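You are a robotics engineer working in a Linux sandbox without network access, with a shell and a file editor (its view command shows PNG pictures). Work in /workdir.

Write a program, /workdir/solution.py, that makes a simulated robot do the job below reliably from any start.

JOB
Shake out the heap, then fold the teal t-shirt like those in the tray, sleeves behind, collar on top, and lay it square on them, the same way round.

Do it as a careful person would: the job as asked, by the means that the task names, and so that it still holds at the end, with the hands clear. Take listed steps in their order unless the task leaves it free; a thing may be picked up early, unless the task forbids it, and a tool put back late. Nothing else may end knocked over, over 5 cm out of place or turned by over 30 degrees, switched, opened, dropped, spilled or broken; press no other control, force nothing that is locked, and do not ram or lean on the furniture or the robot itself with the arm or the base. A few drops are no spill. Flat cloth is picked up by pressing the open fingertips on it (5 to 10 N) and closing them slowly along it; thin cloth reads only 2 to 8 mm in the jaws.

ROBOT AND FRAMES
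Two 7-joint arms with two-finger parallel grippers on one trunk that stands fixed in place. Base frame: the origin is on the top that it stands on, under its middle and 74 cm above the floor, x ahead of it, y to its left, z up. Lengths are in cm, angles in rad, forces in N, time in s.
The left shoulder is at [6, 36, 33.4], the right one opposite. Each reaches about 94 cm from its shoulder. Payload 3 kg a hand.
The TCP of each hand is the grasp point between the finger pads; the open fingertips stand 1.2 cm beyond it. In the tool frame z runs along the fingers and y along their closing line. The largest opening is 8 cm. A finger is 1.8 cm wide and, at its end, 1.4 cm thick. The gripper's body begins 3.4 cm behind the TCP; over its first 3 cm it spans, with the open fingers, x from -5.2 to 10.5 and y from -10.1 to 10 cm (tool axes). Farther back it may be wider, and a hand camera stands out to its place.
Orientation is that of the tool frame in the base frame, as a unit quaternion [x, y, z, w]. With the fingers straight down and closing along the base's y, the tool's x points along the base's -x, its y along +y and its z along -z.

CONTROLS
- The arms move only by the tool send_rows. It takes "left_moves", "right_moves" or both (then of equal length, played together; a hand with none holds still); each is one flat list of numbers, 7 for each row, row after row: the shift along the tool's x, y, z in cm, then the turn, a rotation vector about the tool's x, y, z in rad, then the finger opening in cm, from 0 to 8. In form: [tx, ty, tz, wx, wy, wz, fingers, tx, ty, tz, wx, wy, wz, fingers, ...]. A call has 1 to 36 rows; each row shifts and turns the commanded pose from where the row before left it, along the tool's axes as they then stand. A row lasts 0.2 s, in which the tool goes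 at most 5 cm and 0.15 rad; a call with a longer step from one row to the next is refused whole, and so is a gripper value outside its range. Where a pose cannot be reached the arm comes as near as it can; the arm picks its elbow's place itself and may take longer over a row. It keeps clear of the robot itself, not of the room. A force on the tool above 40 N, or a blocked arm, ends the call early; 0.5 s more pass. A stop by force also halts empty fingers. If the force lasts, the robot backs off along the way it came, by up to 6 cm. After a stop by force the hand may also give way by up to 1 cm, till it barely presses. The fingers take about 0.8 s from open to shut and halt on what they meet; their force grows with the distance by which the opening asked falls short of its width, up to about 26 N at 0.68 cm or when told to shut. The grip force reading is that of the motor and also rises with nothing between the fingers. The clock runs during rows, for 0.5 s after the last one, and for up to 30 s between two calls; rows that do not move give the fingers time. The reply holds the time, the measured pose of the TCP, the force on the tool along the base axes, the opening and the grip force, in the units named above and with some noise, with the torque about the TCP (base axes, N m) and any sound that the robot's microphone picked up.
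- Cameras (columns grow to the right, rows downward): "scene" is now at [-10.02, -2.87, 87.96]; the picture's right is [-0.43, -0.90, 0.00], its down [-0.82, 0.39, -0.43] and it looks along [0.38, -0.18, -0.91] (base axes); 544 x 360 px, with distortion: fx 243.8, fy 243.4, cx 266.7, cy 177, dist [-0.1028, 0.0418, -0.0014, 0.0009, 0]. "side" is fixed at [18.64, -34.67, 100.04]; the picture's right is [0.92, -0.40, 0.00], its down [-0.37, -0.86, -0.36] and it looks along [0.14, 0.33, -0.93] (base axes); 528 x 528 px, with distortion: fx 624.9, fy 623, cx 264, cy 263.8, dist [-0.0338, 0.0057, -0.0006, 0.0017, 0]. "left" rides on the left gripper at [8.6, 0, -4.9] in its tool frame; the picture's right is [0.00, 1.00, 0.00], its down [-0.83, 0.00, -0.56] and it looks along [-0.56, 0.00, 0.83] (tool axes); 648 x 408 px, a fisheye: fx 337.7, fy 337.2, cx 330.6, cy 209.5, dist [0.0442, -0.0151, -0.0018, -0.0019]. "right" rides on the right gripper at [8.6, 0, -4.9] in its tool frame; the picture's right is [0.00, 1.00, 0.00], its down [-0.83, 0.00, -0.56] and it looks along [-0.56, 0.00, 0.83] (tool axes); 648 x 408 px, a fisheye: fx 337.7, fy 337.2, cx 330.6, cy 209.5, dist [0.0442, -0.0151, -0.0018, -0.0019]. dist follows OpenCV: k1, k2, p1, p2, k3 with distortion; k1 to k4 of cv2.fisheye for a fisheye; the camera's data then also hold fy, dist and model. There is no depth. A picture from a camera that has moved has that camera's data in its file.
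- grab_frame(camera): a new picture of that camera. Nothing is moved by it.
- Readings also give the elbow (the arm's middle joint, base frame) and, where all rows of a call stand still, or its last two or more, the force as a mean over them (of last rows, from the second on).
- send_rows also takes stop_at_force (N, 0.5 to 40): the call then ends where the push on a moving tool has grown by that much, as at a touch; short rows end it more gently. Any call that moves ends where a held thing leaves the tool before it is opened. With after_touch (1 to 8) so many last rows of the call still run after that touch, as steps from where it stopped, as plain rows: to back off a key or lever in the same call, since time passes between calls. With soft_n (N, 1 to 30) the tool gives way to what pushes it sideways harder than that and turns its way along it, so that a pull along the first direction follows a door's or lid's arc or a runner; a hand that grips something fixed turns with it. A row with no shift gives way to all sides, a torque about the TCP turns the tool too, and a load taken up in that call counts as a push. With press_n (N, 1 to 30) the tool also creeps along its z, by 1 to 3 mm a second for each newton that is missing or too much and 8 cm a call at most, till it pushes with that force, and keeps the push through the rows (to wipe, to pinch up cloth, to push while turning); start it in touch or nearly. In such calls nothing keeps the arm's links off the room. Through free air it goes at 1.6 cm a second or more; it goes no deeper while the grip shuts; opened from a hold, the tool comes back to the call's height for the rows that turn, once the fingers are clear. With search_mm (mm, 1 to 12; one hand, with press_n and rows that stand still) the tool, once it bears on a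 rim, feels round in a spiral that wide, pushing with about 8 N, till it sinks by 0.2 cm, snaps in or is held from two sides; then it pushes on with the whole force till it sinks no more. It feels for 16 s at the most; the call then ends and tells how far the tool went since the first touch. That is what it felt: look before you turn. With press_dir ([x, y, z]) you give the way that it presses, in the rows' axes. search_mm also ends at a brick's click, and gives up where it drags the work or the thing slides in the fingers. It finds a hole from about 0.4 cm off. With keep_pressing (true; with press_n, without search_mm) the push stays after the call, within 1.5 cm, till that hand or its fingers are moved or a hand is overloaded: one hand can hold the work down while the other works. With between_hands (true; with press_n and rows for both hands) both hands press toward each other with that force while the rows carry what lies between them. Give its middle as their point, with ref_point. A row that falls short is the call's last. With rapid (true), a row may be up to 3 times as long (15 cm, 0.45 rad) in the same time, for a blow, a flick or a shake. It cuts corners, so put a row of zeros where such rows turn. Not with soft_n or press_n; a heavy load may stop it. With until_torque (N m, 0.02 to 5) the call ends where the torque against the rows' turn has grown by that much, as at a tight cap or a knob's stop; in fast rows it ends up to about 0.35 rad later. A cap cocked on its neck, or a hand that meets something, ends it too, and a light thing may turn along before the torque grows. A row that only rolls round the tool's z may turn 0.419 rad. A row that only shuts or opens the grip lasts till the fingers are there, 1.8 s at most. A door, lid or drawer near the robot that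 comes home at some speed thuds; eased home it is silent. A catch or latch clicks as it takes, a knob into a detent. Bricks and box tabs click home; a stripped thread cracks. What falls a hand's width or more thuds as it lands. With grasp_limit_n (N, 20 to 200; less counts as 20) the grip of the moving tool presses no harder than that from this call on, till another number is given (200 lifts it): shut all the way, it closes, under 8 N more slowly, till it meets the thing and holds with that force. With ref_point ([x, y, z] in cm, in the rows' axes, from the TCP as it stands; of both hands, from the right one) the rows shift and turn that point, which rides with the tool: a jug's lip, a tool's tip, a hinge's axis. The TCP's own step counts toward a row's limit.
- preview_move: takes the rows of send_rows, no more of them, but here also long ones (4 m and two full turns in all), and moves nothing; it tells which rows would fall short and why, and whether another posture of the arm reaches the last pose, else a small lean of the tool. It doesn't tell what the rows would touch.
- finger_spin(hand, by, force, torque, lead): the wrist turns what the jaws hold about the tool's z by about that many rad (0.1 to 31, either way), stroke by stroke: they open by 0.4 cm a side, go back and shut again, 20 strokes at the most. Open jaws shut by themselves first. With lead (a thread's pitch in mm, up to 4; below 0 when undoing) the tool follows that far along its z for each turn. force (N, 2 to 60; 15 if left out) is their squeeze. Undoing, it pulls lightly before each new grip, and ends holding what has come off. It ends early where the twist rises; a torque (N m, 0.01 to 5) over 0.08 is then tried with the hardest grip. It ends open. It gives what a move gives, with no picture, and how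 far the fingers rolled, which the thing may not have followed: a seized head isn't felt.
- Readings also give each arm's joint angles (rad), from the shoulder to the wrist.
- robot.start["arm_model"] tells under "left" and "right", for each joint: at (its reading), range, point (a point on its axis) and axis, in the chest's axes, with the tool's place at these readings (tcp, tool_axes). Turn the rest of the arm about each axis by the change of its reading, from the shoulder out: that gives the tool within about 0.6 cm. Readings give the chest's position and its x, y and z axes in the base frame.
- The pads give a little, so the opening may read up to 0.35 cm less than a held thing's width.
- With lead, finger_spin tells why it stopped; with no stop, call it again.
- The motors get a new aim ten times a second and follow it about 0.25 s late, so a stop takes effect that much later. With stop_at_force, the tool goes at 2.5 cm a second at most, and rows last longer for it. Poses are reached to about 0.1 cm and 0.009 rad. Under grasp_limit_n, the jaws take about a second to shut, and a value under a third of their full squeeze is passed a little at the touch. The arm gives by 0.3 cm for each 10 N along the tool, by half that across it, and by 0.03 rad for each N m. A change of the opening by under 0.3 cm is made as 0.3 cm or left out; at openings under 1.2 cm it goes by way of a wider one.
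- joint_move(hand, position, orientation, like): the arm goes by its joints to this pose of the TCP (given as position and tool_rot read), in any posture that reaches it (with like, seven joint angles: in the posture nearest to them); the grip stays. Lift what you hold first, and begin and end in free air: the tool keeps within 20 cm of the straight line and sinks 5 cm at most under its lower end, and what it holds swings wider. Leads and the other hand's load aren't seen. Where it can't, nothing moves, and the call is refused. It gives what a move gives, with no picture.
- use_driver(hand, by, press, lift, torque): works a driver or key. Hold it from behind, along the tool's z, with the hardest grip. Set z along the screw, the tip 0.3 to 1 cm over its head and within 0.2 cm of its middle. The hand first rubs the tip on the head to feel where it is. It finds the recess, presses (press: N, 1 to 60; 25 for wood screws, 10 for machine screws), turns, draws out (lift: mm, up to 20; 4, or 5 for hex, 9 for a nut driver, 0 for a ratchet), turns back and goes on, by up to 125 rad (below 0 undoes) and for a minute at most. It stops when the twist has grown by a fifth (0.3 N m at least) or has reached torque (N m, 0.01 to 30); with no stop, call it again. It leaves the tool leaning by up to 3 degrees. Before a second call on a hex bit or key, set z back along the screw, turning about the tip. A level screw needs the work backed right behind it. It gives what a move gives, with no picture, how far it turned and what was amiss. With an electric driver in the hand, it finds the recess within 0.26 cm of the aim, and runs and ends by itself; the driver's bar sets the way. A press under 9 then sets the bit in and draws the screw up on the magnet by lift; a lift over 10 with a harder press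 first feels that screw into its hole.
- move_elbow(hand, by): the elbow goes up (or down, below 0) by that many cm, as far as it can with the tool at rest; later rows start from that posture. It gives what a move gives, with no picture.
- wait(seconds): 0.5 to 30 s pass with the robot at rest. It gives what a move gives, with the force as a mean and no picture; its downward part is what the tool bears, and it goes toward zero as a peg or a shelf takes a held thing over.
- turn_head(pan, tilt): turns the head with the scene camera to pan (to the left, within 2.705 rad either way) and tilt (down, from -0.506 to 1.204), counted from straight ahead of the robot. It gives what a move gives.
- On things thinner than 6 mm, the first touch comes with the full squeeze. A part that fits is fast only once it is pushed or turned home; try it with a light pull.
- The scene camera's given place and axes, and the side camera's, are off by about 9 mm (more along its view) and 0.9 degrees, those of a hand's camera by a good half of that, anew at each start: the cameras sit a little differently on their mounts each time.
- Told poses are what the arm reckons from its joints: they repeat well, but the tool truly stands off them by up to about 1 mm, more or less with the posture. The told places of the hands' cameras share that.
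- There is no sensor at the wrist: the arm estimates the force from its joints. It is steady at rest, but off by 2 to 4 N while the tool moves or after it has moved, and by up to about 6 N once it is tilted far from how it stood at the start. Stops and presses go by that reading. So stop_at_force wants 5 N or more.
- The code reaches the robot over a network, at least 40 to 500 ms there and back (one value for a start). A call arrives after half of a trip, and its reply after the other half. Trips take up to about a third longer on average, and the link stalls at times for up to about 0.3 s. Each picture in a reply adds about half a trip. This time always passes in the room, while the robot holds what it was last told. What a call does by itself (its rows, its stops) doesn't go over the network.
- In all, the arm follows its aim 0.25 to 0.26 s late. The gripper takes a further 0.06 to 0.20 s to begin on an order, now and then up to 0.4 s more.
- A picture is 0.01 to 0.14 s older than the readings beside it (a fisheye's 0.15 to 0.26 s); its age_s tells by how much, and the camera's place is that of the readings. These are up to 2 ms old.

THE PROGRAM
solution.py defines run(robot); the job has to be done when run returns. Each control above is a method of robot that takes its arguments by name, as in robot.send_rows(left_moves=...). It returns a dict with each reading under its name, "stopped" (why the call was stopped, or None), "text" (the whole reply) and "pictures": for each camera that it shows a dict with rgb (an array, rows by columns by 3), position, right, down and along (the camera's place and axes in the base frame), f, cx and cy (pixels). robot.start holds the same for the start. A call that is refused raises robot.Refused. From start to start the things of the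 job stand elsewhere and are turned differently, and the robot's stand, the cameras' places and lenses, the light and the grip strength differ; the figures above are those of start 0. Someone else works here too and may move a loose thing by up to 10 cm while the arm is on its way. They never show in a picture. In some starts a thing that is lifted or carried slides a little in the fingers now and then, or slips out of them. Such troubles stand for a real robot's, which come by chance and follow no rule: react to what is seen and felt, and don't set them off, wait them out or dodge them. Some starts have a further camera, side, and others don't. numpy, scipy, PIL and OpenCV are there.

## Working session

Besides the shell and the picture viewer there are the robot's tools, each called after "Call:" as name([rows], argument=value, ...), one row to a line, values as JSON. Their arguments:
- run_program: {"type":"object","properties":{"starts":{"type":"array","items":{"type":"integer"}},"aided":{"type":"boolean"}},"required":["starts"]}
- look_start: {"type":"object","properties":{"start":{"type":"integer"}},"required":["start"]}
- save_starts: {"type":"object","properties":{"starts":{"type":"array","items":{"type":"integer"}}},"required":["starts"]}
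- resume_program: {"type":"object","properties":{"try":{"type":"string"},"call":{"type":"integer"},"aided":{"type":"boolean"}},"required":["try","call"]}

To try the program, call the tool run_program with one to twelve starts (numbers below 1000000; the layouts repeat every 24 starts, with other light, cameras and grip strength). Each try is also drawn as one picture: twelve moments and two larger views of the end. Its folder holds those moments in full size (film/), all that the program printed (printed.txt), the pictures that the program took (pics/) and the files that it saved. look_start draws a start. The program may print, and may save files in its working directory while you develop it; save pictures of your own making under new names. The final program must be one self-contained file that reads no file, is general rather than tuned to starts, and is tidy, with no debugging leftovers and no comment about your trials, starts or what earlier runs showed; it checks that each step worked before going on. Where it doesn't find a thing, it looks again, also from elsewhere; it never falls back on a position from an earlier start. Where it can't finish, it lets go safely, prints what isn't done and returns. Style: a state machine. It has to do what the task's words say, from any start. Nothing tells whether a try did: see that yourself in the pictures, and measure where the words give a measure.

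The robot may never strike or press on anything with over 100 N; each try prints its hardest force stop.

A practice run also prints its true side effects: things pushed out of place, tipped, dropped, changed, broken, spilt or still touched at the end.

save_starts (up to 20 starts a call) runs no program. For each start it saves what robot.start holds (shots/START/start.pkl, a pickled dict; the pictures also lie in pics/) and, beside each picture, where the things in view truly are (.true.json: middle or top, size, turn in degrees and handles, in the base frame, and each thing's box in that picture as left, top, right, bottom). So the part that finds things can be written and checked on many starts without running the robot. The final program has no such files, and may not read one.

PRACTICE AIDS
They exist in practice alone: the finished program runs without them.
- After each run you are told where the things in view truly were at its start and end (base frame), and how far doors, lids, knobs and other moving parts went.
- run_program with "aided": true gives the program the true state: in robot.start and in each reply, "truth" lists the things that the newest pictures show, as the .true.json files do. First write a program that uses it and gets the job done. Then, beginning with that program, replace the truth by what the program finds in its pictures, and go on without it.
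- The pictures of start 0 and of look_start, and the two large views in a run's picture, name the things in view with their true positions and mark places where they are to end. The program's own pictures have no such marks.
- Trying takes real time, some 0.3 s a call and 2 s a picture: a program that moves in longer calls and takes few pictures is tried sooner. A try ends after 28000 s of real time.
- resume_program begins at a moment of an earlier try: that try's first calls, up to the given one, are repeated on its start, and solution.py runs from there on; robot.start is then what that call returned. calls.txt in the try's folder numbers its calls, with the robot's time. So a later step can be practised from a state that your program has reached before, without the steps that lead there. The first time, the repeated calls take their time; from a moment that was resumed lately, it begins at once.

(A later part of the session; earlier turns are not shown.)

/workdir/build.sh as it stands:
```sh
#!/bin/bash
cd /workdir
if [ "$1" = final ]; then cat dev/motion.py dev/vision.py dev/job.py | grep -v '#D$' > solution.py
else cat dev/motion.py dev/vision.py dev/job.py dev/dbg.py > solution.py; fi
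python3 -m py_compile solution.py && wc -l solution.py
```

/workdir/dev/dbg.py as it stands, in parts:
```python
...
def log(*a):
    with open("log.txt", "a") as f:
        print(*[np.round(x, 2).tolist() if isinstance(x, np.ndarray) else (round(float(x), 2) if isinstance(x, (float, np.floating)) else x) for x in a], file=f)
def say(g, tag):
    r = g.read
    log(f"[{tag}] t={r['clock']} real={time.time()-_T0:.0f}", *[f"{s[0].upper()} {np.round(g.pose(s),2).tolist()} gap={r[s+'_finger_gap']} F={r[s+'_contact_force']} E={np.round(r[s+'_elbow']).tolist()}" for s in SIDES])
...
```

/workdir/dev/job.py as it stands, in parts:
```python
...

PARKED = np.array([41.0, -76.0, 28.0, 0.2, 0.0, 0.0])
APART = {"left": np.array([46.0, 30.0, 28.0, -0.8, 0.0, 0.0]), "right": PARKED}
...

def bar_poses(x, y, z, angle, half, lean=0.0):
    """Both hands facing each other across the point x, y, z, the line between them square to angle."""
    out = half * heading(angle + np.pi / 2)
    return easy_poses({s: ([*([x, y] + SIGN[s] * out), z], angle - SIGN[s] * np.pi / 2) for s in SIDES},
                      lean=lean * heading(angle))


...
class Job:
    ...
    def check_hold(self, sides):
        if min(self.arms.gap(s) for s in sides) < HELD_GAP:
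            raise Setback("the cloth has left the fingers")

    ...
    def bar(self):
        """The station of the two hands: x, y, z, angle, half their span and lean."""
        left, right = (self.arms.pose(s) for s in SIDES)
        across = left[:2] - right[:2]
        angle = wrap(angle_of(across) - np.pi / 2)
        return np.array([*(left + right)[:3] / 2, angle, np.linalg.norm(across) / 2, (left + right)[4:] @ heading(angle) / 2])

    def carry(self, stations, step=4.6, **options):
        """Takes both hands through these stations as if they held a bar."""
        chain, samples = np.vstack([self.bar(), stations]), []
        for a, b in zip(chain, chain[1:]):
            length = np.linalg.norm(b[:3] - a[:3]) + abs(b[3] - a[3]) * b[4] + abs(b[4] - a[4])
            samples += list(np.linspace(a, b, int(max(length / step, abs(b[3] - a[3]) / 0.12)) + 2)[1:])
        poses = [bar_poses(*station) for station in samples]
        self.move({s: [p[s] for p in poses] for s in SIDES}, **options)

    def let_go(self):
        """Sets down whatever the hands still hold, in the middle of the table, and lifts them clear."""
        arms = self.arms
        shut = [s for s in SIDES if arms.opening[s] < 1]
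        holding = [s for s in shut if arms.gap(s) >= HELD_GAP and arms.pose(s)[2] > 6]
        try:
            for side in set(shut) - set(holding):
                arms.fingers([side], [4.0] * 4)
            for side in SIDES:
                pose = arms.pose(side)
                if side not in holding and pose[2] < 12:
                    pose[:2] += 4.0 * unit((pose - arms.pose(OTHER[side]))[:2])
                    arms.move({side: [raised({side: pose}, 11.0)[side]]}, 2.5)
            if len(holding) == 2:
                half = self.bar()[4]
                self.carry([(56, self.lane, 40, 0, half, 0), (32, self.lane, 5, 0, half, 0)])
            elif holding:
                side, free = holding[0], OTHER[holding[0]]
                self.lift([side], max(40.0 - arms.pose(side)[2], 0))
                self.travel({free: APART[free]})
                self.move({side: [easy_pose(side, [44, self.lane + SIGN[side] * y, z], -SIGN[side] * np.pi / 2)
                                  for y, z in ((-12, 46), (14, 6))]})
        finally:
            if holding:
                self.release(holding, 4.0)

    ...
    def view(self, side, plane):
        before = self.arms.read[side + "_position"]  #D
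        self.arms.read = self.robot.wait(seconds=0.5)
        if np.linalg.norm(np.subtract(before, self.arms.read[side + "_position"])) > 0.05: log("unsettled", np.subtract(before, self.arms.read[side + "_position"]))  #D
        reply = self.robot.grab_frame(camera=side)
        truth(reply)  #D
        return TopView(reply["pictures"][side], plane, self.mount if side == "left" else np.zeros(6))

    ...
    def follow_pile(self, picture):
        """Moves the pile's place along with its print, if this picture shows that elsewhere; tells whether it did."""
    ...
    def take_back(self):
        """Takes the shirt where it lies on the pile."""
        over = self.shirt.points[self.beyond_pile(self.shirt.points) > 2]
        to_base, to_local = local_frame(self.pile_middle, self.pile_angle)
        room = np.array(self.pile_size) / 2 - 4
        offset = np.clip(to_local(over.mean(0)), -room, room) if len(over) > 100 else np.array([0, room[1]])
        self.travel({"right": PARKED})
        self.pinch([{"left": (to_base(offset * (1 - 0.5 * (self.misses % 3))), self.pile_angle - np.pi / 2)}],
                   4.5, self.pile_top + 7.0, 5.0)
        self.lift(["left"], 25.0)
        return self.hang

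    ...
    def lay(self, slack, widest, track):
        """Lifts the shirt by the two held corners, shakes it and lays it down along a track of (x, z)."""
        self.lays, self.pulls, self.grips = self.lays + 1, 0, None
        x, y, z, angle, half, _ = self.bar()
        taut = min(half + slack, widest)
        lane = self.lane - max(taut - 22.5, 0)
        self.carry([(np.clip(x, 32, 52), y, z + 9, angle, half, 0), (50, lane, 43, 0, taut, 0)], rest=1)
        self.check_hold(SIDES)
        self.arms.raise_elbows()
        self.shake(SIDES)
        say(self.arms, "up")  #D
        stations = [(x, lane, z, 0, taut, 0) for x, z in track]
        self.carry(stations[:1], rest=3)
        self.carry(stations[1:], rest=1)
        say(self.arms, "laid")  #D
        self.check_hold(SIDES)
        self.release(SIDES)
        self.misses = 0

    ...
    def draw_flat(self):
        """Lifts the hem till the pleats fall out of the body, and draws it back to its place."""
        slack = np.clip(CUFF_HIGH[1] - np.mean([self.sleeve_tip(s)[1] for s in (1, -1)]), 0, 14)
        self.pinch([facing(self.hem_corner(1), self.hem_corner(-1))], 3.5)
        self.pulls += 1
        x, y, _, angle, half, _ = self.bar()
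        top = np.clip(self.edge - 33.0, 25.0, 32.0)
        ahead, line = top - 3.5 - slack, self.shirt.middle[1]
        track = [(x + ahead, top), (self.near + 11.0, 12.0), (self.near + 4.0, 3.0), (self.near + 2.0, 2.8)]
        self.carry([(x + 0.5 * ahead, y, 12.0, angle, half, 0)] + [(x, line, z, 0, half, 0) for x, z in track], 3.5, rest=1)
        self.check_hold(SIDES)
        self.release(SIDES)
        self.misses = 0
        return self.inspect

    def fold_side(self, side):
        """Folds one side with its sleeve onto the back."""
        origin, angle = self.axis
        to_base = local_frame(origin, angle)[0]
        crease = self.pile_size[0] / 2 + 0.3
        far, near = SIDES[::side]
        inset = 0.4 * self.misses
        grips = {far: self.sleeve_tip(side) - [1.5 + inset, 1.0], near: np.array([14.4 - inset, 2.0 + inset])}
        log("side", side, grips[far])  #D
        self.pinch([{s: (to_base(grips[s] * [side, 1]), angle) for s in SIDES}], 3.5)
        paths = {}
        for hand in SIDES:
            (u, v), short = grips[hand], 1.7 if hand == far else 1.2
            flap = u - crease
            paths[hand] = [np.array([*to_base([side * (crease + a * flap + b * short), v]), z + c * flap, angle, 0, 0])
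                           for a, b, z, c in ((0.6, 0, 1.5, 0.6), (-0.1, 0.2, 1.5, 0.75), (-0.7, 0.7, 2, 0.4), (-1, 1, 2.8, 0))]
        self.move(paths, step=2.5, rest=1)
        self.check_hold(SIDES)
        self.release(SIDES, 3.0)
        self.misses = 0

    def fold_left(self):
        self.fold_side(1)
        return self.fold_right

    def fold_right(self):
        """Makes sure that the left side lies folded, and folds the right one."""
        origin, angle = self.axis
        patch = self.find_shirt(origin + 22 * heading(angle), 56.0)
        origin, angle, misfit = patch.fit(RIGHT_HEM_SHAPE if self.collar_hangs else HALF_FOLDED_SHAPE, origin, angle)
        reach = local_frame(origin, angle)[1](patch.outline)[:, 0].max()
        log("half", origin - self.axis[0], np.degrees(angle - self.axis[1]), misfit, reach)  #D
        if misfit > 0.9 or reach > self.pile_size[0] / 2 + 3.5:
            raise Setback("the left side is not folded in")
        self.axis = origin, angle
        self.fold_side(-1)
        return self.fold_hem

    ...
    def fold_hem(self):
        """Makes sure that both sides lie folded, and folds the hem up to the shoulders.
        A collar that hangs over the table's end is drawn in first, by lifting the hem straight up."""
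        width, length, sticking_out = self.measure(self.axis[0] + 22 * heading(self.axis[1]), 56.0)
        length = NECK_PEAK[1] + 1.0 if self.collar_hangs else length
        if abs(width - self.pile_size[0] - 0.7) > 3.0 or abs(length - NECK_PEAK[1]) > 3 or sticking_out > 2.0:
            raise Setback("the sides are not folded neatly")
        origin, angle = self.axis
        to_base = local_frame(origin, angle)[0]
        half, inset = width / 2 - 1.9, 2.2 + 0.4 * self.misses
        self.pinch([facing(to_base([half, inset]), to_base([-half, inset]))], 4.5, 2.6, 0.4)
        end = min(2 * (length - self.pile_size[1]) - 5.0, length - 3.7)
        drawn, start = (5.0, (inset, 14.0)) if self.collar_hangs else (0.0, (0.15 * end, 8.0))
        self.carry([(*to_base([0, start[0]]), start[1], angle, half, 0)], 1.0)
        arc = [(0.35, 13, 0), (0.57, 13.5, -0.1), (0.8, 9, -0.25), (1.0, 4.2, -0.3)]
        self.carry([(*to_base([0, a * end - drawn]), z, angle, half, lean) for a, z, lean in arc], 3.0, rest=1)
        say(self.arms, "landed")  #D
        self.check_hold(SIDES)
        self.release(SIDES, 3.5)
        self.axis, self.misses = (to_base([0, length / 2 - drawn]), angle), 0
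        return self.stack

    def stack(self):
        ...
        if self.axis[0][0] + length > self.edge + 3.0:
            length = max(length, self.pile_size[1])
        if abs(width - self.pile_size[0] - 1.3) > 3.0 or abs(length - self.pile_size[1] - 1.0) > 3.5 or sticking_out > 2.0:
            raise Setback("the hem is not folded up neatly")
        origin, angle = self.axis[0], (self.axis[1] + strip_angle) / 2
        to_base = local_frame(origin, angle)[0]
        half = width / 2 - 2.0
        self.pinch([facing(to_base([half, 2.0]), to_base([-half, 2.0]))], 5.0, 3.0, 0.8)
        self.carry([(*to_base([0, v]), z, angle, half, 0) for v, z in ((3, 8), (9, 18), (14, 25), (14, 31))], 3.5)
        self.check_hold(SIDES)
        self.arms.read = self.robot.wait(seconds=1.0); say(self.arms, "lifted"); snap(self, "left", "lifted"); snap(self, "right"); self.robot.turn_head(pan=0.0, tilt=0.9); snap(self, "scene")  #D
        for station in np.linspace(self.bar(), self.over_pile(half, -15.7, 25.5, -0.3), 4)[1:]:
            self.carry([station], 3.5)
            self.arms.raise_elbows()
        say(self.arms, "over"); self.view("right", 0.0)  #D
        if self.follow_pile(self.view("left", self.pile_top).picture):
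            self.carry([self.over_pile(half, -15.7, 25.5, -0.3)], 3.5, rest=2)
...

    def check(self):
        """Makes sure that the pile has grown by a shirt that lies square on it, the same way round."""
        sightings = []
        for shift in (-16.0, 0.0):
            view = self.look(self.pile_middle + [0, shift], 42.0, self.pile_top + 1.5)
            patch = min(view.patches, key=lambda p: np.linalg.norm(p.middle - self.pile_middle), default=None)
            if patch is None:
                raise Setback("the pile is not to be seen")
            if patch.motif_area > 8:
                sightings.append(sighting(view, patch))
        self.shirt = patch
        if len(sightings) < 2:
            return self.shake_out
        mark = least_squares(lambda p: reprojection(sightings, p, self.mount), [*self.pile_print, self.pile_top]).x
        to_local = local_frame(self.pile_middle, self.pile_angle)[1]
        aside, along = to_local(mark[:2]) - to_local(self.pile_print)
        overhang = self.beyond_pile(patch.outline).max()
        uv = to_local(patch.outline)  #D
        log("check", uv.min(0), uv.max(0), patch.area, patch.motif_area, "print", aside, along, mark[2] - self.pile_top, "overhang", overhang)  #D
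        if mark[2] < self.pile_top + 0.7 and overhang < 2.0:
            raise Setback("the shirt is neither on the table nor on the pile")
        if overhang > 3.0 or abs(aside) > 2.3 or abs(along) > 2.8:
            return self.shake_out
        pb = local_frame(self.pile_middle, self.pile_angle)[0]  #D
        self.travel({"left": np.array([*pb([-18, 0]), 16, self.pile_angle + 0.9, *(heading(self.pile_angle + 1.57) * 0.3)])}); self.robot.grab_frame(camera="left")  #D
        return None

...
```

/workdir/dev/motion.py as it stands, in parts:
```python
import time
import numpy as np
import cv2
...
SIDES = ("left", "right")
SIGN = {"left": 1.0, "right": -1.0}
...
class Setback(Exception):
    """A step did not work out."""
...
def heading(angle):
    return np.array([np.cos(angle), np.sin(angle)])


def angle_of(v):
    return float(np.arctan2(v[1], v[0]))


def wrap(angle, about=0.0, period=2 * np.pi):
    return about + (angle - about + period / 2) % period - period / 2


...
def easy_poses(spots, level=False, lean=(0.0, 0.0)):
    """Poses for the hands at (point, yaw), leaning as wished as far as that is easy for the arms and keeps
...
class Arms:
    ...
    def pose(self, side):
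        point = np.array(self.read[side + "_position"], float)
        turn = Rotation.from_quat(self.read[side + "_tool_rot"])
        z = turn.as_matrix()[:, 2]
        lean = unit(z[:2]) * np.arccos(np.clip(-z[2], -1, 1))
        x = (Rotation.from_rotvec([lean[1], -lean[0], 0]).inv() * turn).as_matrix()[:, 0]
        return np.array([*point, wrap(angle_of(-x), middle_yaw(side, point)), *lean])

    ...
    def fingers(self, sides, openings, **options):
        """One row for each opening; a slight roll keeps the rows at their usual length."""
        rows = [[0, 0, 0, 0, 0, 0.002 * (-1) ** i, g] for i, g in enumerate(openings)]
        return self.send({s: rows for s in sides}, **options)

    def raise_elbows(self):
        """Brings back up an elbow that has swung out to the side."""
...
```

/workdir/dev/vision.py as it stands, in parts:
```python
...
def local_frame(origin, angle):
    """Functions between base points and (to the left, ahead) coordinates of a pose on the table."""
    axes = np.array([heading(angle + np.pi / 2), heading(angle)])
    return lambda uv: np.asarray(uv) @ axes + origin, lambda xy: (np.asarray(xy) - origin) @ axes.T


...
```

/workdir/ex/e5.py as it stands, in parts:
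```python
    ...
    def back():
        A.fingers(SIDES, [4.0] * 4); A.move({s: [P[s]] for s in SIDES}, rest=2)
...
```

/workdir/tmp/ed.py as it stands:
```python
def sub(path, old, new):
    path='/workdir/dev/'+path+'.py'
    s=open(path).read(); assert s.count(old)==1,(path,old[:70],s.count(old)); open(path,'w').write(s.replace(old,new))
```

```bash
cd /workdir && cp dev/job.py old/job_048.py && cd tmp && python3 - <<'E'
from ed import sub
sub('motion','import time\n','import time  #D\nfrom collections import namedtuple\n\n')
sub('job','''def bar_poses(x, y, z, angle, half, lean=0.0):
    """Both hands facing each other across the point x, y, z, the line between them square to angle."""
    out = half * heading(angle + np.pi / 2)
    return easy_poses({s: ([*([x, y] + SIGN[s] * out), z], angle - SIGN[s] * np.pi / 2) for s in SIDES},
                      lean=lean * heading(angle))
''','''def bar_poses(bar):
    middle, out = np.array(bar[:3]), np.array([*(bar.half * heading(bar.angle + np.pi / 2)), bar.tilt])
    return easy_poses({s: (middle + SIGN[s] * out, bar.angle - SIGN[s] * np.pi / 2) for s in SIDES},
                      lean=bar.lean * heading(bar.angle))
''')
sub('job','''PARKED = np.array(''','''# Both hands facing each other across a point: half their span, the way that is ahead for them,
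# their lean that way, and how much higher than the point the left one is.
Bar = namedtuple("Bar", "x y z half angle lean tilt", defaults=(0.0, 0.0, 0.0))

PARKED = np.array(''')
sub('job','''        """The station of the two hands: x, y, z, angle, half their span and lean."""
        left, right = (self.arms.pose(s) for s in SIDES)
        across = left[:2] - right[:2]
        angle = wrap(angle_of(across) - np.pi / 2)
        return np.array([*(left + right)[:3] / 2, angle, np.linalg.norm(across) / 2, (left + right)[4:] @ heading(angle) / 2])

    def carry(self, stations, step=4.6, **options):
        """Takes both hands through these stations as if they held a bar."""
        chain, samples = np.vstack([self.bar(), stations]), []
        for a, b in zip(chain, chain[1:]):
            length = np.linalg.norm(b[:3] - a[:3]) + abs(b[3] - a[3]) * b[4] + abs(b[4] - a[4])
            samples += list(np.linspace(a, b, int(max(length / step, abs(b[3] - a[3]) / 0.12)) + 2)[1:])
        poses = [bar_poses(*station) for station in samples]
''','''        """Where the two hands are."""
        left, right = (self.arms.pose(s) for s in SIDES)
        middle, out = (left + right) / 2, (left - right) / 2
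        angle = wrap(angle_of(out) - np.pi / 2)
        return Bar(*middle[:3], np.hypot(*out[:2]), angle, middle[4:] @ heading(angle), out[2])

    def carry(self, stations, step=4.6, **options):
        """Takes both hands through these stations as if they held a bar."""
        poses = []
        for start, end in zip([self.bar(), *stations], stations):
            way = Bar(*np.subtract(end, start))
            length = np.linalg.norm(way[:3]) + abs(way.angle) * Bar(*end).half + abs(way.half)
            count = int(max(length / step, abs(way.angle) / 0.12)) + 2
            poses += [bar_poses(Bar(*station)) for station in np.linspace(start, end, count)[1:]]
''')
sub('job','''                half = self.bar()[4]
                self.carry([(56, self.lane, 40, 0, half, 0), (32, self.lane, 5, 0, half, 0)])''',
'''                self.carry([Bar(x, self.lane, z, self.bar().half) for x, z in ((56, 40), (32, 5))])''')
sub('job','''        x, y, z, angle, half, _ = self.bar()
        taut = min(half + slack, widest)
        lane = self.lane - max(taut - 22.5, 0)
        self.carry([(np.clip(x, 32, 52), y, z + 9, angle, half, 0), (50, lane, 43, 0, taut, 0)], rest=1)''',
'''        x, y, z, half, angle = self.bar()[:5]
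        taut = min(half + slack, widest)
        lane = self.lane - max(taut - 22.5, 0)
        self.carry([Bar(np.clip(x, 32, 52), y, z + 9, half, angle), Bar(50, lane, 43, taut)], rest=1)''')
sub('job','stations = [(x, lane, z, 0, taut, 0) for x, z in track]','stations = [Bar(x, lane, z, taut) for x, z in track]')
sub('job','x, y, _, angle, half, _ = self.bar()','x, y, _, half, angle = self.bar()[:5]')
sub('job','self.carry([(x + 0.5 * ahead, y, 12.0, angle, half, 0)] + [(x, line, z, 0, half, 0) for x, z in track], 3.5, rest=1)',
 'self.carry([Bar(x + 0.5 * ahead, y, 12.0, half, angle)] + [Bar(x, line, z, half) for x, z in track], 3.5, rest=1)')
sub('job','''    def fold_side(self, side):
        """Folds one side with its sleeve onto the back."""
        origin, angle = self.axis
        to_base = local_frame(origin, angle)[0]
        crease = self.pile_size[0] / 2 + 0.3
''','''    def fold_side(self, side, crease):
        """Folds one side with its sleeve onto the back, along a crease this far from the middle line."""
        origin, angle = self.axis
        to_base = local_frame(origin, angle)[0]
''')
sub('job','self.fold_side(1)','self.fold_side(1, self.pile_size[0] / 2 + 0.3)')
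sub('job','''        """Makes sure that the left side lies folded, and folds the right one."""''','''        """Makes sure that the left side lies folded, and folds the right one so that the width comes out right."""''')
sub('job','''        reach = local_frame(origin, angle)[1](patch.outline)[:, 0].max()
        log("half", origin - self.axis[0], np.degrees(angle - self.axis[1]), misfit, reach)  #D
        if misfit > 0.9 or reach > self.pile_size[0] / 2 + 3.5:
            raise Setback("the left side is not folded in")
        self.axis = origin, angle
        self.fold_side(-1)
''','''        crease = self.pile_size[0] / 2 + 0.3
        excess = local_frame(origin, angle)[1](patch.outline)[:, 0].max() - crease
        log("half", origin - self.axis[0], np.degrees(angle - self.axis[1]), misfit, excess + crease)  #D
        if misfit > 0.9 or excess > 3.2:
            raise Setback("the left side is not folded in")
        self.axis = origin, angle
        self.fold_side(-1, crease - 0.8 * np.clip(excess - 0.2, -1.0, 1.5))
''')
sub('job','self.carry([(*to_base([0, start[0]]), start[1], angle, half, 0)], 1.0)','self.carry([Bar(*to_base([0, start[0]]), start[1], half, angle)], 1.0)')
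sub('job','self.carry([(*to_base([0, a * end - drawn]), z, angle, half, lean) for a, z, lean in arc], 3.0, rest=1)','self.carry([Bar(*to_base([0, a * end - drawn]), z, half, angle, lean) for a, z, lean in arc], 3.0, rest=1)')
s=open('/workdir/dev/job.py').read()
a=s.index('        self.carry([(*to_base([0, v]), z, angle, half, 0) for v, z in ((3, 8)'); b=s.index('    def check(self):')
s=s[:a]+'''        self.carry([Bar(*to_base([0, v]), z, half, angle) for v, z in ((3, 8), (9, 18), (14, 25), (14, 31))], 3.5, rest=4)
        self.check_hold(SIDES)
        say(self.arms, "lifted")  #D
        skew = self.skew()
        for station in np.linspace(self.bar(), self.over_pile(half, skew, -15.7, 25.5, -0.3), 4)[1:]:
            self.carry([station], 3.5)
            self.arms.raise_elbows()
        say(self.arms, "over")  #D
        if self.follow_pile(self.view("left", self.pile_top).picture):
            self.carry([self.over_pile(half, skew, -15.7, 25.5, -0.3)], 3.5, rest=2)
        self.check_hold(SIDES)
        track = (-15.0, 21.5, -0.3), (-10.3, 17.5, -0.3), (-3.2, 10.5, -0.2), (2.7, 5.0, -0.1), (7.5, 3.2, 0.0)
        self.carry([self.over_pile(half, skew, *point) for point in track], 2.5, rest=1)
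        say(self.arms, "stacked")  #D
        self.arms.fingers(SIDES, [3.5] * 3)
        self.carry([self.over_pile(half, skew, 8.8, z) for z in (4.4, 12.0)], 2.0)
        self.misses = 0
        return self.check

    def skew(self):
        """The angle by which the lifted packet hangs to the left in the grip, from the shoulder that each hand sees."""
        bar, shoulders = self.bar(), []
        for side in SIDES:
            patches = self.view(side, bar.z - 18.0).patches
            if not patches:
                return 0.0
            out, ahead = (local_frame(bar[:2], bar.angle)[1](patches[0].outline) * [SIGN[side], 1]).T
            end = out > out.max() - 5.5
            shoulders.append(out[end & (ahead <= max(ahead[end].min(), (ahead[end].min() + ahead[end].max()) / 2 - 0.5))].max())
        log("skew", np.array(shoulders))  #D
        return np.clip((shoulders[0] - shoulders[1] + 0.2) / 25.0, -0.16, 0.16)

    def over_pile(self, half, skew, ahead, above, lean=0.0):
        """The station of the hands this far ahead of the pile's middle and above its top, set against the packet's skew."""
        point = self.pile_middle + ahead * heading(self.pile_angle)
        tipped = np.arctan2(max(ahead + 13.0, 0), above)
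        return Bar(*point, self.pile_top + 0.9 + above, half, self.pile_angle + skew * np.sin(tipped), lean,
                   -skew * half * np.cos(tipped))

'''+s[b:]
open('/workdir/dev/job.py','w').write(s)
sub('job','if overhang > 3.0 or abs(aside) > 2.3 or abs(along) > 2.8:','if overhang > 3.3 or abs(aside) > 2.3 or abs(along) > 4.3:')
sub('job','4.5, self.pile_top + 7.0, 5.0)','4.5, self.pile_top + 3.2, 1.5)')
E
cd /workdir && ./build.sh && cd tmp && python3 mock.py 2>&1 | tail -8 | cut -c1-300
```

```text
1129 solution.py
[pinched] t=303.4 real=3 L [24.52, -18.57, 2.2, 0.04, 0.0, 0.0] gap=0.4 F=[0.0, 0.0, 0.0] E=[19.0, 26.0, 62.0] R [57.73, -19.66, 2.2, 0.04, 0.0, 0.0] gap=0.4 F=[0.0, 0.0, 0.0] E=[-4.0, -33.0, 64.0]
[STATE fold_hem] t=310.0 real=3 L [24.0, -7.06, 13.8, 0.05, 0.0, 0.0] gap=3.0 F=[0.0, 0.0, 0.0] E=[19.0, 26.0, 62.0] R [57.0, -3.48, 13.8, 0.05, 0.0, 0.0] gap=3.0 F=[0.0, 0.0, 0.0] E=[-4.0, -33.0, 64.0]
measure [21.6, -6.3] 0.0 width 19.61 length 43.45 out 0.23
[pinched] t=328.2 real=3 L [23.76, 1.62, 2.6, -1.57, 0.0, -0.3] gap=0.4 F=[0.0, 0.0, 0.0] E=[19.0, 26.0, 62.0] R [23.84, -14.2, 2.6, 1.58, 0.0, -0.05] gap=0.4 F=[0.0, 0.0, 0.0] E=[-4.0, -33.0, 64.0]
[landed] t=336.1 real=3 L [56.86, 1.77, 4.2, -1.57, -0.3, -0.15] gap=0.4 F=[0.0, 0.0, 0.0] E=[19.0, 26.0, 62.0] R [56.93, -14.04, 4.2, 1.58, -0.3, 0.1] gap=0.4 F=[0.0, 0.0, 0.0] E=[-4.0, -33.0, 64.0]
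[STATE withdraw] t=338.9 real=3 L [56.86, 1.77, 15.2, -1.57, -0.3, -0.15] gap=3.5 F=[0.0, 0.0, 0.0] E=[19.0, 26.0, 62.0] R [56.93, -14.04, 15.2, 1.58, -0.3, 0.1] gap=3.5 F=[0.0, 0.0, 0.0] E=[-4.0, -33.0, 64.0]

2.733969211578369
```

```bash
cd /workdir/tmp && cat mock.py | tail -30; python3 mock.py 2>&1 | grep -E "STATE|skew|Error|over|stacked" | cut -c1-200 | head -40
```

```text
                rows=np.reshape(k[side+'_moves'],(-1,7)); assert len(rows)<=36
                p=np.array(s.r[side+'_position']); q=R.from_quat(s.r[side+'_tool_rot']); f=3 if k.get('rapid') else 1
                if k.get('stop_at_force'): rows=rows[:5]
                for r in rows:
                    assert np.linalg.norm(r[:3])<=5*f and np.linalg.norm(r[3:6])<=.15*f and 0<=r[6]<=8,r
                    p=p+q.apply(r[:3]); q=q*R.from_rotvec(r[3:6])
                s.r[side+'_position']=p.tolist(); s.r[side+'_tool_rot']=q.as_quat().tolist(); s.r[side+'_finger_gap']=max(r[6],.4); n=len(rows)
        s.r['clock']=round(s.r['clock']+.2*n+.7,1)
        return dict(s.r)
    def preview_move(s,**k):
        assert all(len(v)<=36*7 for v in k.values())
        return {'text':'every row is in reach'}
    def joint_move(s,hand,position,orientation,like):
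        s.r[hand+'_position']=position; s.r[hand+'_tool_rot']=orientation; s.r['clock']=round(s.r['clock']+3,1); return dict(s.r)
    def move_elbow(s,**k): return dict(s.r)
    def wait(s,**k): return dict(s.r)
    def grab_frame(s,camera):
        st=[f.function for f in inspect.stack()]
        if 'find_pile' in st or 'check' in st or ('survey' in st and 'find_shirt' not in st): c=P(9,3)
        elif 'survey' in st: c=P(9,7)
        elif 'shake_out' in st: c=P(9,19)
        elif 'inspect' in st: s.n+=1; c=[P(25,60,5),P(27,90,5),P(27,103,5)][min(s.n-1,2)]
        elif 'fold_right' in st: c=load(HALF)
        elif 'fold_hem' in st: c=P(14,80)
        elif 'stack' in st: c=P(14,95)
        else: c=P(9,52)
        return {'pictures':{camera:c}}
t=time.time()
try: G['run'](Robot())
finally: print(open('log.txt').read()); print(time.time()-t)
[STATE survey] t=0.0 real=0 L [53.95, -3.55, 26.84, -0.0, 0.0, 0.0] gap=8.01 F=[0.0, 0.0, 0.0] E=[19.0, 26.0, 62.0] R [41.12, -47.72, 35.71, 0.0, 0.0, 0.0] gap=8.01 F=[0.0, 0.0, 0.0] E=[-4.0, -33.0, 6
[STATE shake_out] t=27.0 real=1 L [35.95, -20.0, 47.42, 0.0, -0.35, 0.0] gap=8.01 F=[0.0, 0.0, 0.0] E=[19.0, 26.0, 62.0] R [41.0, -76.0, 28.0, 0.2, 0.0, 0.0] gap=8.01 F=[0.0, 0.0, 0.0] E=[-4.0, -33.0,
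[STATE hang] t=36.9 real=1 L [20.05, -7.8, 3.4, -1.76, -0.0, -0.0] gap=0.4 F=[0.0, 0.0, 0.0] E=[19.0, 26.0, 62.0] R [41.0, -76.0, 28.0, 0.2, 0.0, 0.0] gap=8.01 F=[0.0, 0.0, 0.0] E=[-4.0, -33.0, 64.0]
[STATE take_end] t=47.7 real=1 L [44.0, 16.0, 10.0, -1.57, 0.0, -0.0] gap=0.4 F=[0.0, 0.0, 0.0] E=[19.0, 26.0, 62.0] R [41.0, -76.0, 28.0, 0.2, 0.0, 0.0] gap=8.01 F=[0.0, 0.0, 0.0] E=[-4.0, -33.0, 64.
[STATE open_out] t=60.6 real=1 L [44.0, 16.0, 10.0, -1.57, 0.0, -0.0] gap=0.4 F=[0.0, 0.0, 0.0] E=[19.0, 26.0, 62.0] R [23.63, -19.3, 3.4, 1.05, -0.12, -0.22] gap=0.4 F=[0.0, 0.0, 0.0] E=[-4.0, -33.0,
[STATE inspect] t=75.4 real=1 L [30.7, 13.88, 14.0, -1.57, 0.0, 0.0] gap=3.5 F=[0.0, 0.0, 0.0] E=[19.0, 26.0, 62.0] R [30.7, -29.88, 14.0, 1.57, -0.3, -0.0] gap=3.5 F=[0.0, 0.0, 0.0] E=[-4.0, -33.0, 6
[STATE take_corners] t=81.4 real=1 L [44.55, -8.0, 52.42, 0.0, -0.35, 0.0] gap=3.5 F=[0.0, 0.0, 0.0] E=[19.0, 26.0, 62.0] R [41.0, -76.0, 28.0, 0.2, 0.0, 0.0] gap=3.5 F=[0.0, 0.0, 0.0] E=[-4.0, -33.0,
[STATE lay_out] t=94.1 real=1 L [28.73, 14.75, 3.4, -0.91, 0.0, -0.0] gap=0.4 F=[0.0, 0.0, 0.0] E=[19.0, 26.0, 62.0] R [55.79, -20.13, 3.4, 2.23, -0.0, 0.0] gap=0.4 F=[0.0, 0.0, 0.0] E=[-4.0, -33.0, 6
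[STATE inspect] t=109.7 real=1 L [57.0, 14.5, 14.0, -1.57, -0.0, 0.0] gap=3.5 F=[0.0, 0.0, 0.0] E=[19.0, 26.0, 62.0] R [57.0, -31.25, 14.0, 1.57, 0.0, 0.0] gap=3.5 F=[0.0, 0.0, 0.0] E=[-4.0, -33.0, 64
[STATE draw_flat] t=115.7 real=1 L [44.55, -8.0, 52.42, 0.0, -0.35, 0.0] gap=3.5 F=[0.0, 0.0, 0.0] E=[19.0, 26.0, 62.0] R [41.0, -76.0, 28.0, 0.2, 0.0, 0.0] gap=3.5 F=[0.0, 0.0, 0.0] E=[-4.0, -33.0, 6
[STATE inspect] t=136.5 real=1 L [25.0, 8.43, 13.8, -1.57, 0.0, -0.0] gap=3.5 F=[0.0, 0.0, 0.0] E=[19.0, 26.0, 62.0] R [25.0, -18.45, 13.8, 1.57, -0.2, -0.15] gap=3.5 F=[0.0, 0.0, 0.0] E=[-4.0, -33.0,
[STATE fold_left] t=142.5 real=1 L [44.55, -8.0, 52.42, 0.0, -0.35, 0.0] gap=3.5 F=[0.0, 0.0, 0.0] E=[19.0, 26.0, 62.0] R [41.0, -76.0, 28.0, 0.2, 0.0, 0.0] gap=3.5 F=[0.0, 0.0, 0.0] E=[-4.0, -33.0, 6
[STATE fold_right] t=161.7 real=2 L [51.83, -8.61, 13.8, -0.02, 0.0, -0.0] gap=3.0 F=[0.0, 0.0, 0.0] E=[19.0, 26.0, 62.0] R [23.37, -0.04, 13.8, -0.02, 0.0, -0.0] gap=3.0 F=[0.0, 0.0, 0.0] E=[-4.0, -3
[STATE fold_hem] t=186.1 real=2 L [24.0, -7.06, 13.8, 0.05, 0.0, 0.0] gap=3.0 F=[0.0, 0.0, 0.0] E=[19.0, 26.0, 62.0] R [57.0, -3.48, 13.8, 0.05, 0.0, 0.0] gap=3.0 F=[0.0, 0.0, 0.0] E=[-4.0, -33.0, 64.
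[STATE stack] t=215.0 real=2 L [56.86, 1.77, 15.2, -1.57, -0.3, -0.15] gap=3.5 F=[0.0, 0.0, 0.0] E=[19.0, 26.0, 62.0] R [56.93, -14.04, 15.2, 1.58, -0.3, 0.1] gap=3.5 F=[0.0, 0.0, 0.0] E=[-4.0, -33.0,
skew [7.18, 6.8]
[over] t=247.1 real=2 L [29.09, 49.57, 30.2, -1.79, -0.4, -0.1] gap=0.4 F=[0.0, 0.0, 0.0] E=[19.0, 26.0, 62.0] R [25.68, 34.24, 30.56, 1.35, -0.4, 0.15] gap=0.4 F=[0.0, 0.0, 0.0] E=[-4.0, -33.0, 64.0]
[stacked] t=251.4 real=2 L [51.56, 44.57, 8.06, -1.77, -0.0, -0.15] gap=0.4 F=[0.0, 0.0, 0.0] E=[19.0, 26.0, 62.0] R [48.5, 29.17, 8.11, 1.37, 0.0, 0.1] gap=0.4 F=[0.0, 0.0, 0.0] E=[-4.0, -33.0, 64.0]
[STATE check] t=254.4 real=2 L [52.85, 44.28, 16.8, -1.77, 0.0, -0.15] gap=3.5 F=[0.0, 0.0, 0.0] E=[19.0, 26.0, 62.0] R [49.75, 28.89, 16.97, 1.37, 0.0, 0.1] gap=3.5 F=[0.0, 0.0, 0.0] E=[-4.0, -33.0, 
check [-8.45, -10.31] [8.23, 9.91] 314.84 20.32 print 0.0 -0.12 -0.02 overhang -0.16
[STATE recover] t=263.4 real=2 L [48.45, 38.5, 33.93, 0.0, -0.43, 0.0] gap=3.5 F=[0.0, 0.0, 0.0] E=[19.0, 26.0, 62.0] R [41.0, -76.0, 28.0, 0.2, 0.0, 0.0] gap=3.5 F=[0.0, 0.0, 0.0] E=[-4.0, -33.0, 64.
[STATE inspect] t=263.4 real=2 L [48.45, 38.5, 33.93, 0.0, -0.43, 0.0] gap=3.5 F=[0.0, 0.0, 0.0] E=[19.0, 26.0, 62.0] R [41.0, -76.0, 28.0, 0.2, 0.0, 0.0] gap=3.5 F=[0.0, 0.0, 0.0] E=[-4.0, -33.0, 64.
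[STATE fold_left] t=266.4 real=3 L [44.55, -8.0, 52.42, 0.0, -0.35, 0.0] gap=3.5 F=[0.0, 0.0, 0.0] E=[19.0, 26.0, 62.0] R [41.0, -76.0, 28.0, 0.2, 0.0, 0.0] gap=3.5 F=[0.0, 0.0, 0.0] E=[-4.0, -33.0, 6
[STATE fold_right] t=285.6 real=3 L [51.84, -8.21, 13.8, -0.02, 0.0, -0.0] gap=3.0 F=[0.0, 0.0, 0.0] E=[19.0, 26.0, 62.0] R [23.78, 0.35, 13.8, -0.02, 0.0, -0.0] gap=3.0 F=[0.0, 0.0, 0.0] E=[-4.0, -33
[STATE fold_hem] t=310.0 real=3 L [24.0, -7.06, 13.8, 0.05, 0.0, 0.0] gap=3.0 F=[0.0, 0.0, 0.0] E=[19.0, 26.0, 62.0] R [57.0, -3.48, 13.8, 0.05, 0.0, 0.0] gap=3.0 F=[0.0, 0.0, 0.0] E=[-4.0, -33.0, 64.
[STATE withdraw] t=338.9 real=3 L [56.86, 1.77, 15.2, -1.57, -0.3, -0.15] gap=3.5 F=[0.0, 0.0, 0.0] E=[19.0, 26.0, 62.0] R [56.93, -14.04, 15.2, 1.58, -0.3, 0.1] gap=3.5 F=[0.0, 0.0, 0.0] E=[-4.0, -33
```

Call:
run_program(starts=[61,60,74,52,54,140,99,103,104,105,107,93], aided=true)

```text
start 61: the program ran to its end; ended at 316 s after 157 calls; force stops 2, the hardest at 40 N; side effects: none; picture: runs/050_start61/film.png
truly, at the start (base frame, cm): teal t-shirt middle [31.6, -21.0, 3.2], its own corners (two of the hem, then the upper outer ends) [[39.0, -17.9, 0.1], [32.4, -21.1, 0.1], [23.7, -13.3, 0.1], [39.4, -26.4, 0.1]], the middle of its top edge [23.0, -21.6, 0.5], 21% lying open
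truly, at the end (base frame, cm): teal t-shirt middle [47.3, 40.0, 6.1], its own corners (two of the hem, then the upper outer ends) [[37.8, 35.0, 5.9], [38.8, 43.4, 5.9], [44.5, 35.4, 5.8], [46.6, 42.8, 5.9]], the middle of its top edge [36.1, 38.7, 4.7], 24% lying open; folded teal t-shirt middle [45.7, 40.0, 3.5], turned 93.0 degrees; folded teal t-shirt middle [44.6, 39.4, 1.4], turned 90.0 degrees; t-shirt tray middle [45.2, 39.5, 1.2], turned 92.0 degrees

start 60: the program ran to its end; ended at 321 s after 163 calls; force stops 1, the hardest at 40 N; side effects: none; picture: runs/050_start60/film.png
truly, at the start (base frame, cm): teal t-shirt middle [23.7, -21.4, 3.2], its own corners (two of the hem, then the upper outer ends) [[31.4, -19.3, 0.1], [24.4, -21.6, 0.1], [16.9, -12.7, 0.1], [30.6, -27.8, 0.1]], the middle of its top edge [15.0, -20.8, 0.5], 21% lying open
truly, at the end (base frame, cm): teal t-shirt middle [50.1, 42.0, 6.0], its own corners (two of the hem, then the upper outer ends) [[42.8, 35.0, 5.4], [41.2, 44.8, 5.6], [48.2, 38.2, 6.7], [46.9, 44.2, 6.3]], the middle of its top edge [39.3, 38.5, 4.7], 26% lying open; folded teal t-shirt middle [47.8, 41.5, 3.5], turned 102.0 degrees; folded teal t-shirt middle [46.8, 40.3, 1.4], turned 99.0 degrees; t-shirt tray middle [47.4, 41.0, 1.2], turned 100.0 degrees

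start 74: the program ran to its end; ended at 465 s after 241 calls; force stops 8, the hardest at 40 N; side effects: none; picture: runs/050_start74/film.png
truly, at the start (base frame, cm): teal t-shirt middle [33.4, -32.6, 3.2], its own corners (two of the hem, then the upper outer ends) [[40.8, -35.4, 0.1], [33.8, -33.2, 0.1], [32.8, -21.6, 0.1], [35.3, -41.9, 0.1]], the middle of its top edge [26.6, -27.2, 0.5], 21% lying open
truly, at the end (base frame, cm): teal t-shirt middle [42.9, -9.4, 1.8], its own corners (two of the hem, then the upper outer ends) [[46.4, 6.7, 1.1], [51.1, -8.8, 0.8], [49.7, -10.8, 0.3], [36.5, -6.2, 0.4]], the middle of its top edge [46.0, -25.6, 2.0], 27% lying open; folded teal t-shirt middle [47.0, 35.5, 3.5], turned 85.0 degrees; folded teal t-shirt middle [46.0, 35.7, 1.4], turned 82.0 degrees; t-shirt tray middle [46.4, 35.1, 1.2], turned 84.0 degrees
Not done: the shirt does not lie folded on the pile (it would not lie flat).

start 52: the program ran to its end; ended at 303 s after 163 calls; force stops 1, the hardest at 40 N; side effects: none; picture: runs/050_start52/film.png
truly, at the start (base frame, cm): teal t-shirt middle [35.5, -21.8, 3.2], its own corners (two of the hem, then the upper outer ends) [[43.4, -21.2, 0.1], [36.2, -22.2, 0.1], [30.3, -12.1, 0.1], [41.2, -29.4, 0.1]], the middle of its top edge [27.1, -19.8, 0.5], 20% lying open
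truly, at the end (base frame, cm): teal t-shirt middle [52.6, 41.2, 6.0], its own corners (two of the hem, then the upper outer ends) [[42.7, 34.5, 5.9], [44.4, 43.9, 6.2], [52.0, 36.7, 6.4], [50.4, 44.5, 6.5]], the middle of its top edge [42.2, 39.2, 5.2], 26% lying open; folded teal t-shirt middle [50.2, 41.4, 3.5], turned 91.0 degrees; folded teal t-shirt middle [49.2, 41.0, 1.4], turned 88.0 degrees; t-shirt tray middle [49.7, 40.9, 1.2], turned 90.0 degrees

start 54: the program ran to its end; ended at 306 s after 163 calls; force stops 0; side effects: none; picture: runs/050_start54/film.png
truly, at the start (base frame, cm): teal t-shirt middle [33.2, -32.2, 3.2], its own corners (two of the hem, then the upper outer ends) [[40.8, -29.9, 0.1], [34.0, -32.4, 0.1], [26.1, -23.8, 0.1], [40.4, -38.3, 0.1]], the middle of its top edge [24.5, -31.9, 0.5], 20% lying open
truly, at the end (base frame, cm): teal t-shirt middle [49.4, 35.7, 5.9], its own corners (two of the hem, then the upper outer ends) [[41.3, 32.3, 5.1], [40.8, 41.6, 4.8], [46.3, 30.9, 6.4], [44.6, 37.7, 6.4]], the middle of its top edge [37.8, 33.7, 4.7], 29% lying open; folded teal t-shirt middle [47.6, 35.8, 3.5], turned 96.0 degrees; folded teal t-shirt middle [46.5, 35.0, 1.4], turned 93.0 degrees; t-shirt tray middle [47.2, 35.3, 1.2], turned 95.0 degrees

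start 140: the program ran to its end; ended at 454 s after 224 calls; force stops 2, the hardest at 40 N; side effects: none; picture: runs/050_start140/film.png
truly, at the start (base frame, cm): teal t-shirt middle [24.4, -27.0, 3.2], its own corners (two of the hem, then the upper outer ends) [[31.9, -29.8, 0.1], [24.9, -27.6, 0.1], [23.9, -16.0, 0.1], [26.3, -36.3, 0.1]], the middle of its top edge [17.7, -21.5, 0.5], 20% lying open
truly, at the end (base frame, cm): teal t-shirt middle [42.0, -2.7, 1.3], its own corners (two of the hem, then the upper outer ends) [[41.4, 22.4, 5.0], [42.6, -3.8, 4.9], [49.8, -16.0, 0.1], [51.3, -5.0, 0.1]], the middle of its top edge [34.7, -19.8, 2.9], 39% lying open; folded teal t-shirt middle [38.5, 40.7, 3.5], turned 96.0 degrees; folded teal t-shirt middle [37.4, 39.8, 1.4], turned 93.0 degrees; t-shirt tray middle [38.1, 40.1, 1.2], turned 94.0 degrees
Not done: the shirt does not lie folded on the pile (it would not lie flat).

start 99: the program ran to its end; ended at 359 s after 156 calls; force stops 0; side effects: none; picture: runs/050_start99/film.png
truly, at the start (base frame, cm): teal t-shirt middle [23.1, -18.0, 3.2], its own corners (two of the hem, then the upper outer ends) [[31.0, -18.6, 0.1], [23.7, -18.4, 0.1], [19.6, -7.5, 0.1], [27.4, -26.4, 0.1]], the middle of its top edge [15.1, -14.6, 0.5], 20% lying open
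truly, at the end (base frame, cm): teal t-shirt middle [43.3, 38.5, 5.9], its own corners (two of the hem, then the upper outer ends) [[32.2, 35.3, 5.5], [35.9, 47.0, 4.9], [39.5, 35.5, 5.9], [40.7, 43.4, 5.6]], the middle of its top edge [32.3, 41.6, 4.7], 28% lying open; folded teal t-shirt middle [42.5, 38.6, 3.5], turned 77.0 degrees; folded teal t-shirt middle [41.5, 38.7, 1.4], turned 75.0 degrees; t-shirt tray middle [41.8, 38.3, 1.2], turned 76.0 degrees

start 103: the program ran to its end; ended at 302 s after 164 calls; force stops 1, the hardest at 40 N; side effects: none; picture: runs/050_start103/film.png
truly, at the start (base frame, cm): teal t-shirt middle [30.0, -22.2, 3.2], its own corners (two of the hem, then the upper outer ends) [[37.7, -24.0, 0.1], [30.5, -22.7, 0.1], [28.0, -11.4, 0.1], [33.1, -31.1, 0.1]], the middle of its top edge [22.5, -17.6, 0.5], 21% lying open
truly, at the end (base frame, cm): teal t-shirt middle [48.6, 34.0, 5.9], its own corners (two of the hem, then the upper outer ends) [[42.1, 25.7, 5.0], [39.0, 37.0, 5.2], [46.9, 29.0, 6.7], [44.4, 36.5, 5.3]], the middle of its top edge [37.2, 30.4, 4.7], 28% lying open; folded teal t-shirt middle [47.2, 33.8, 3.5], turned 109.0 degrees; folded teal t-shirt middle [46.3, 32.8, 1.4], turned 106.0 degrees; t-shirt tray middle [46.8, 33.2, 1.2], turned 107.0 degrees

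start 104: the program ran to its end; ended at 379 s after 156 calls; force stops 0; side effects: none; picture: runs/050_start104/film.png
truly, at the start (base frame, cm): teal t-shirt middle [26.6, -29.3, 3.2], its own corners (two of the hem, then the upper outer ends) [[34.5, -28.5, 0.1], [27.3, -29.7, 0.1], [21.2, -19.7, 0.1], [32.5, -36.8, 0.1]], the middle of its top edge [18.2, -27.5, 0.5], 20% lying open
truly, at the end (base frame, cm): teal t-shirt middle [44.2, 39.7, 5.9], its own corners (two of the hem, then the upper outer ends) [[35.8, 33.9, 5.3], [34.9, 45.9, 5.0], [39.5, 36.9, 6.3], [40.2, 43.1, 5.5]], the middle of its top edge [32.8, 38.6, 4.7], 28% lying open; folded teal t-shirt middle [42.9, 39.7, 3.5], turned 91.0 degrees; folded teal t-shirt middle [41.9, 39.4, 1.4], turned 88.0 degrees; t-shirt tray middle [42.4, 39.3, 1.2], turned 89.0 degrees

start 105: the program ran to its end; ended at 334 s after 158 calls; force stops 1, the hardest at 40 N; side effects: none; picture: runs/050_start105/film.png
truly, at the start (base frame, cm): teal t-shirt middle [29.6, -26.5, 3.2], its own corners (two of the hem, then the upper outer ends) [[37.4, -27.3, 0.1], [30.2, -26.9, 0.1], [26.3, -15.9, 0.1], [33.7, -35.0, 0.1]], the middle of its top edge [21.6, -22.8, 0.5], 20% lying open
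truly, at the end (base frame, cm): teal t-shirt middle [43.0, 39.4, 6.0], its own corners (two of the hem, then the upper outer ends) [[33.8, 32.3, 5.1], [33.6, 42.7, 5.3], [41.8, 34.3, 6.6], [39.8, 42.9, 5.7]], the middle of its top edge [31.5, 38.1, 4.7], 27% lying open; folded teal t-shirt middle [41.3, 39.0, 3.5], turned 100.0 degrees; folded teal t-shirt middle [40.2, 37.8, 1.4], turned 98.0 degrees; t-shirt tray middle [40.8, 38.5, 1.2], turned 99.0 degrees

start 107: the program ran to its end; ended at 327 s after 165 calls; force stops 3, the hardest at 40 N; side effects: none; picture: runs/050_start107/film.png
truly, at the start (base frame, cm): teal t-shirt middle [28.3, -22.7, 3.2], its own corners (two of the hem, then the upper outer ends) [[36.0, -24.6, 0.1], [28.9, -23.2, 0.1], [26.5, -11.8, 0.1], [31.3, -31.7, 0.1]], the middle of its top edge [21.0, -18.0, 0.5], 21% lying open
truly, at the end (base frame, cm): teal t-shirt middle [50.2, 33.4, 6.0], its own corners (two of the hem, then the upper outer ends) [[37.7, 30.7, 5.5], [43.3, 40.3, 5.2], [48.2, 29.4, 6.7], [47.2, 36.2, 5.0]], the middle of its top edge [40.1, 34.7, 5.6], 27% lying open; folded teal t-shirt middle [48.0, 33.7, 3.5], turned 83.0 degrees; folded teal t-shirt middle [47.0, 34.1, 1.4], turned 80.0 degrees; t-shirt tray middle [47.4, 33.3, 1.2], turned 82.0 degrees

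start 93: the program ran to its end; ended at 361 s after 172 calls; force stops 2, the hardest at 40 N; side effects: none; picture: runs/050_start93/film.png
truly, at the start (base frame, cm): teal t-shirt middle [20.7, -18.4, 3.2], its own corners (two of the hem, then the upper outer ends) [[28.6, -17.7, 0.1], [21.4, -18.8, 0.1], [15.4, -8.8, 0.1], [26.5, -25.9, 0.1]], the middle of its top edge [12.3, -16.5, 0.5], 21% lying open
truly, at the end (base frame, cm): teal t-shirt middle [43.1, 39.0, 6.1], its own corners (two of the hem, then the upper outer ends) [[32.1, 35.1, 4.8], [37.1, 45.8, 5.3], [39.5, 37.2, 6.9], [40.1, 43.9, 7.1]], the middle of its top edge [32.3, 39.9, 4.7], 26% lying open; folded teal t-shirt middle [41.9, 39.4, 3.5], turned 83.0 degrees; folded teal t-shirt middle [40.9, 39.7, 1.4], turned 80.0 degrees; t-shirt tray middle [41.3, 39.0, 1.2], turned 82.0 degrees
```

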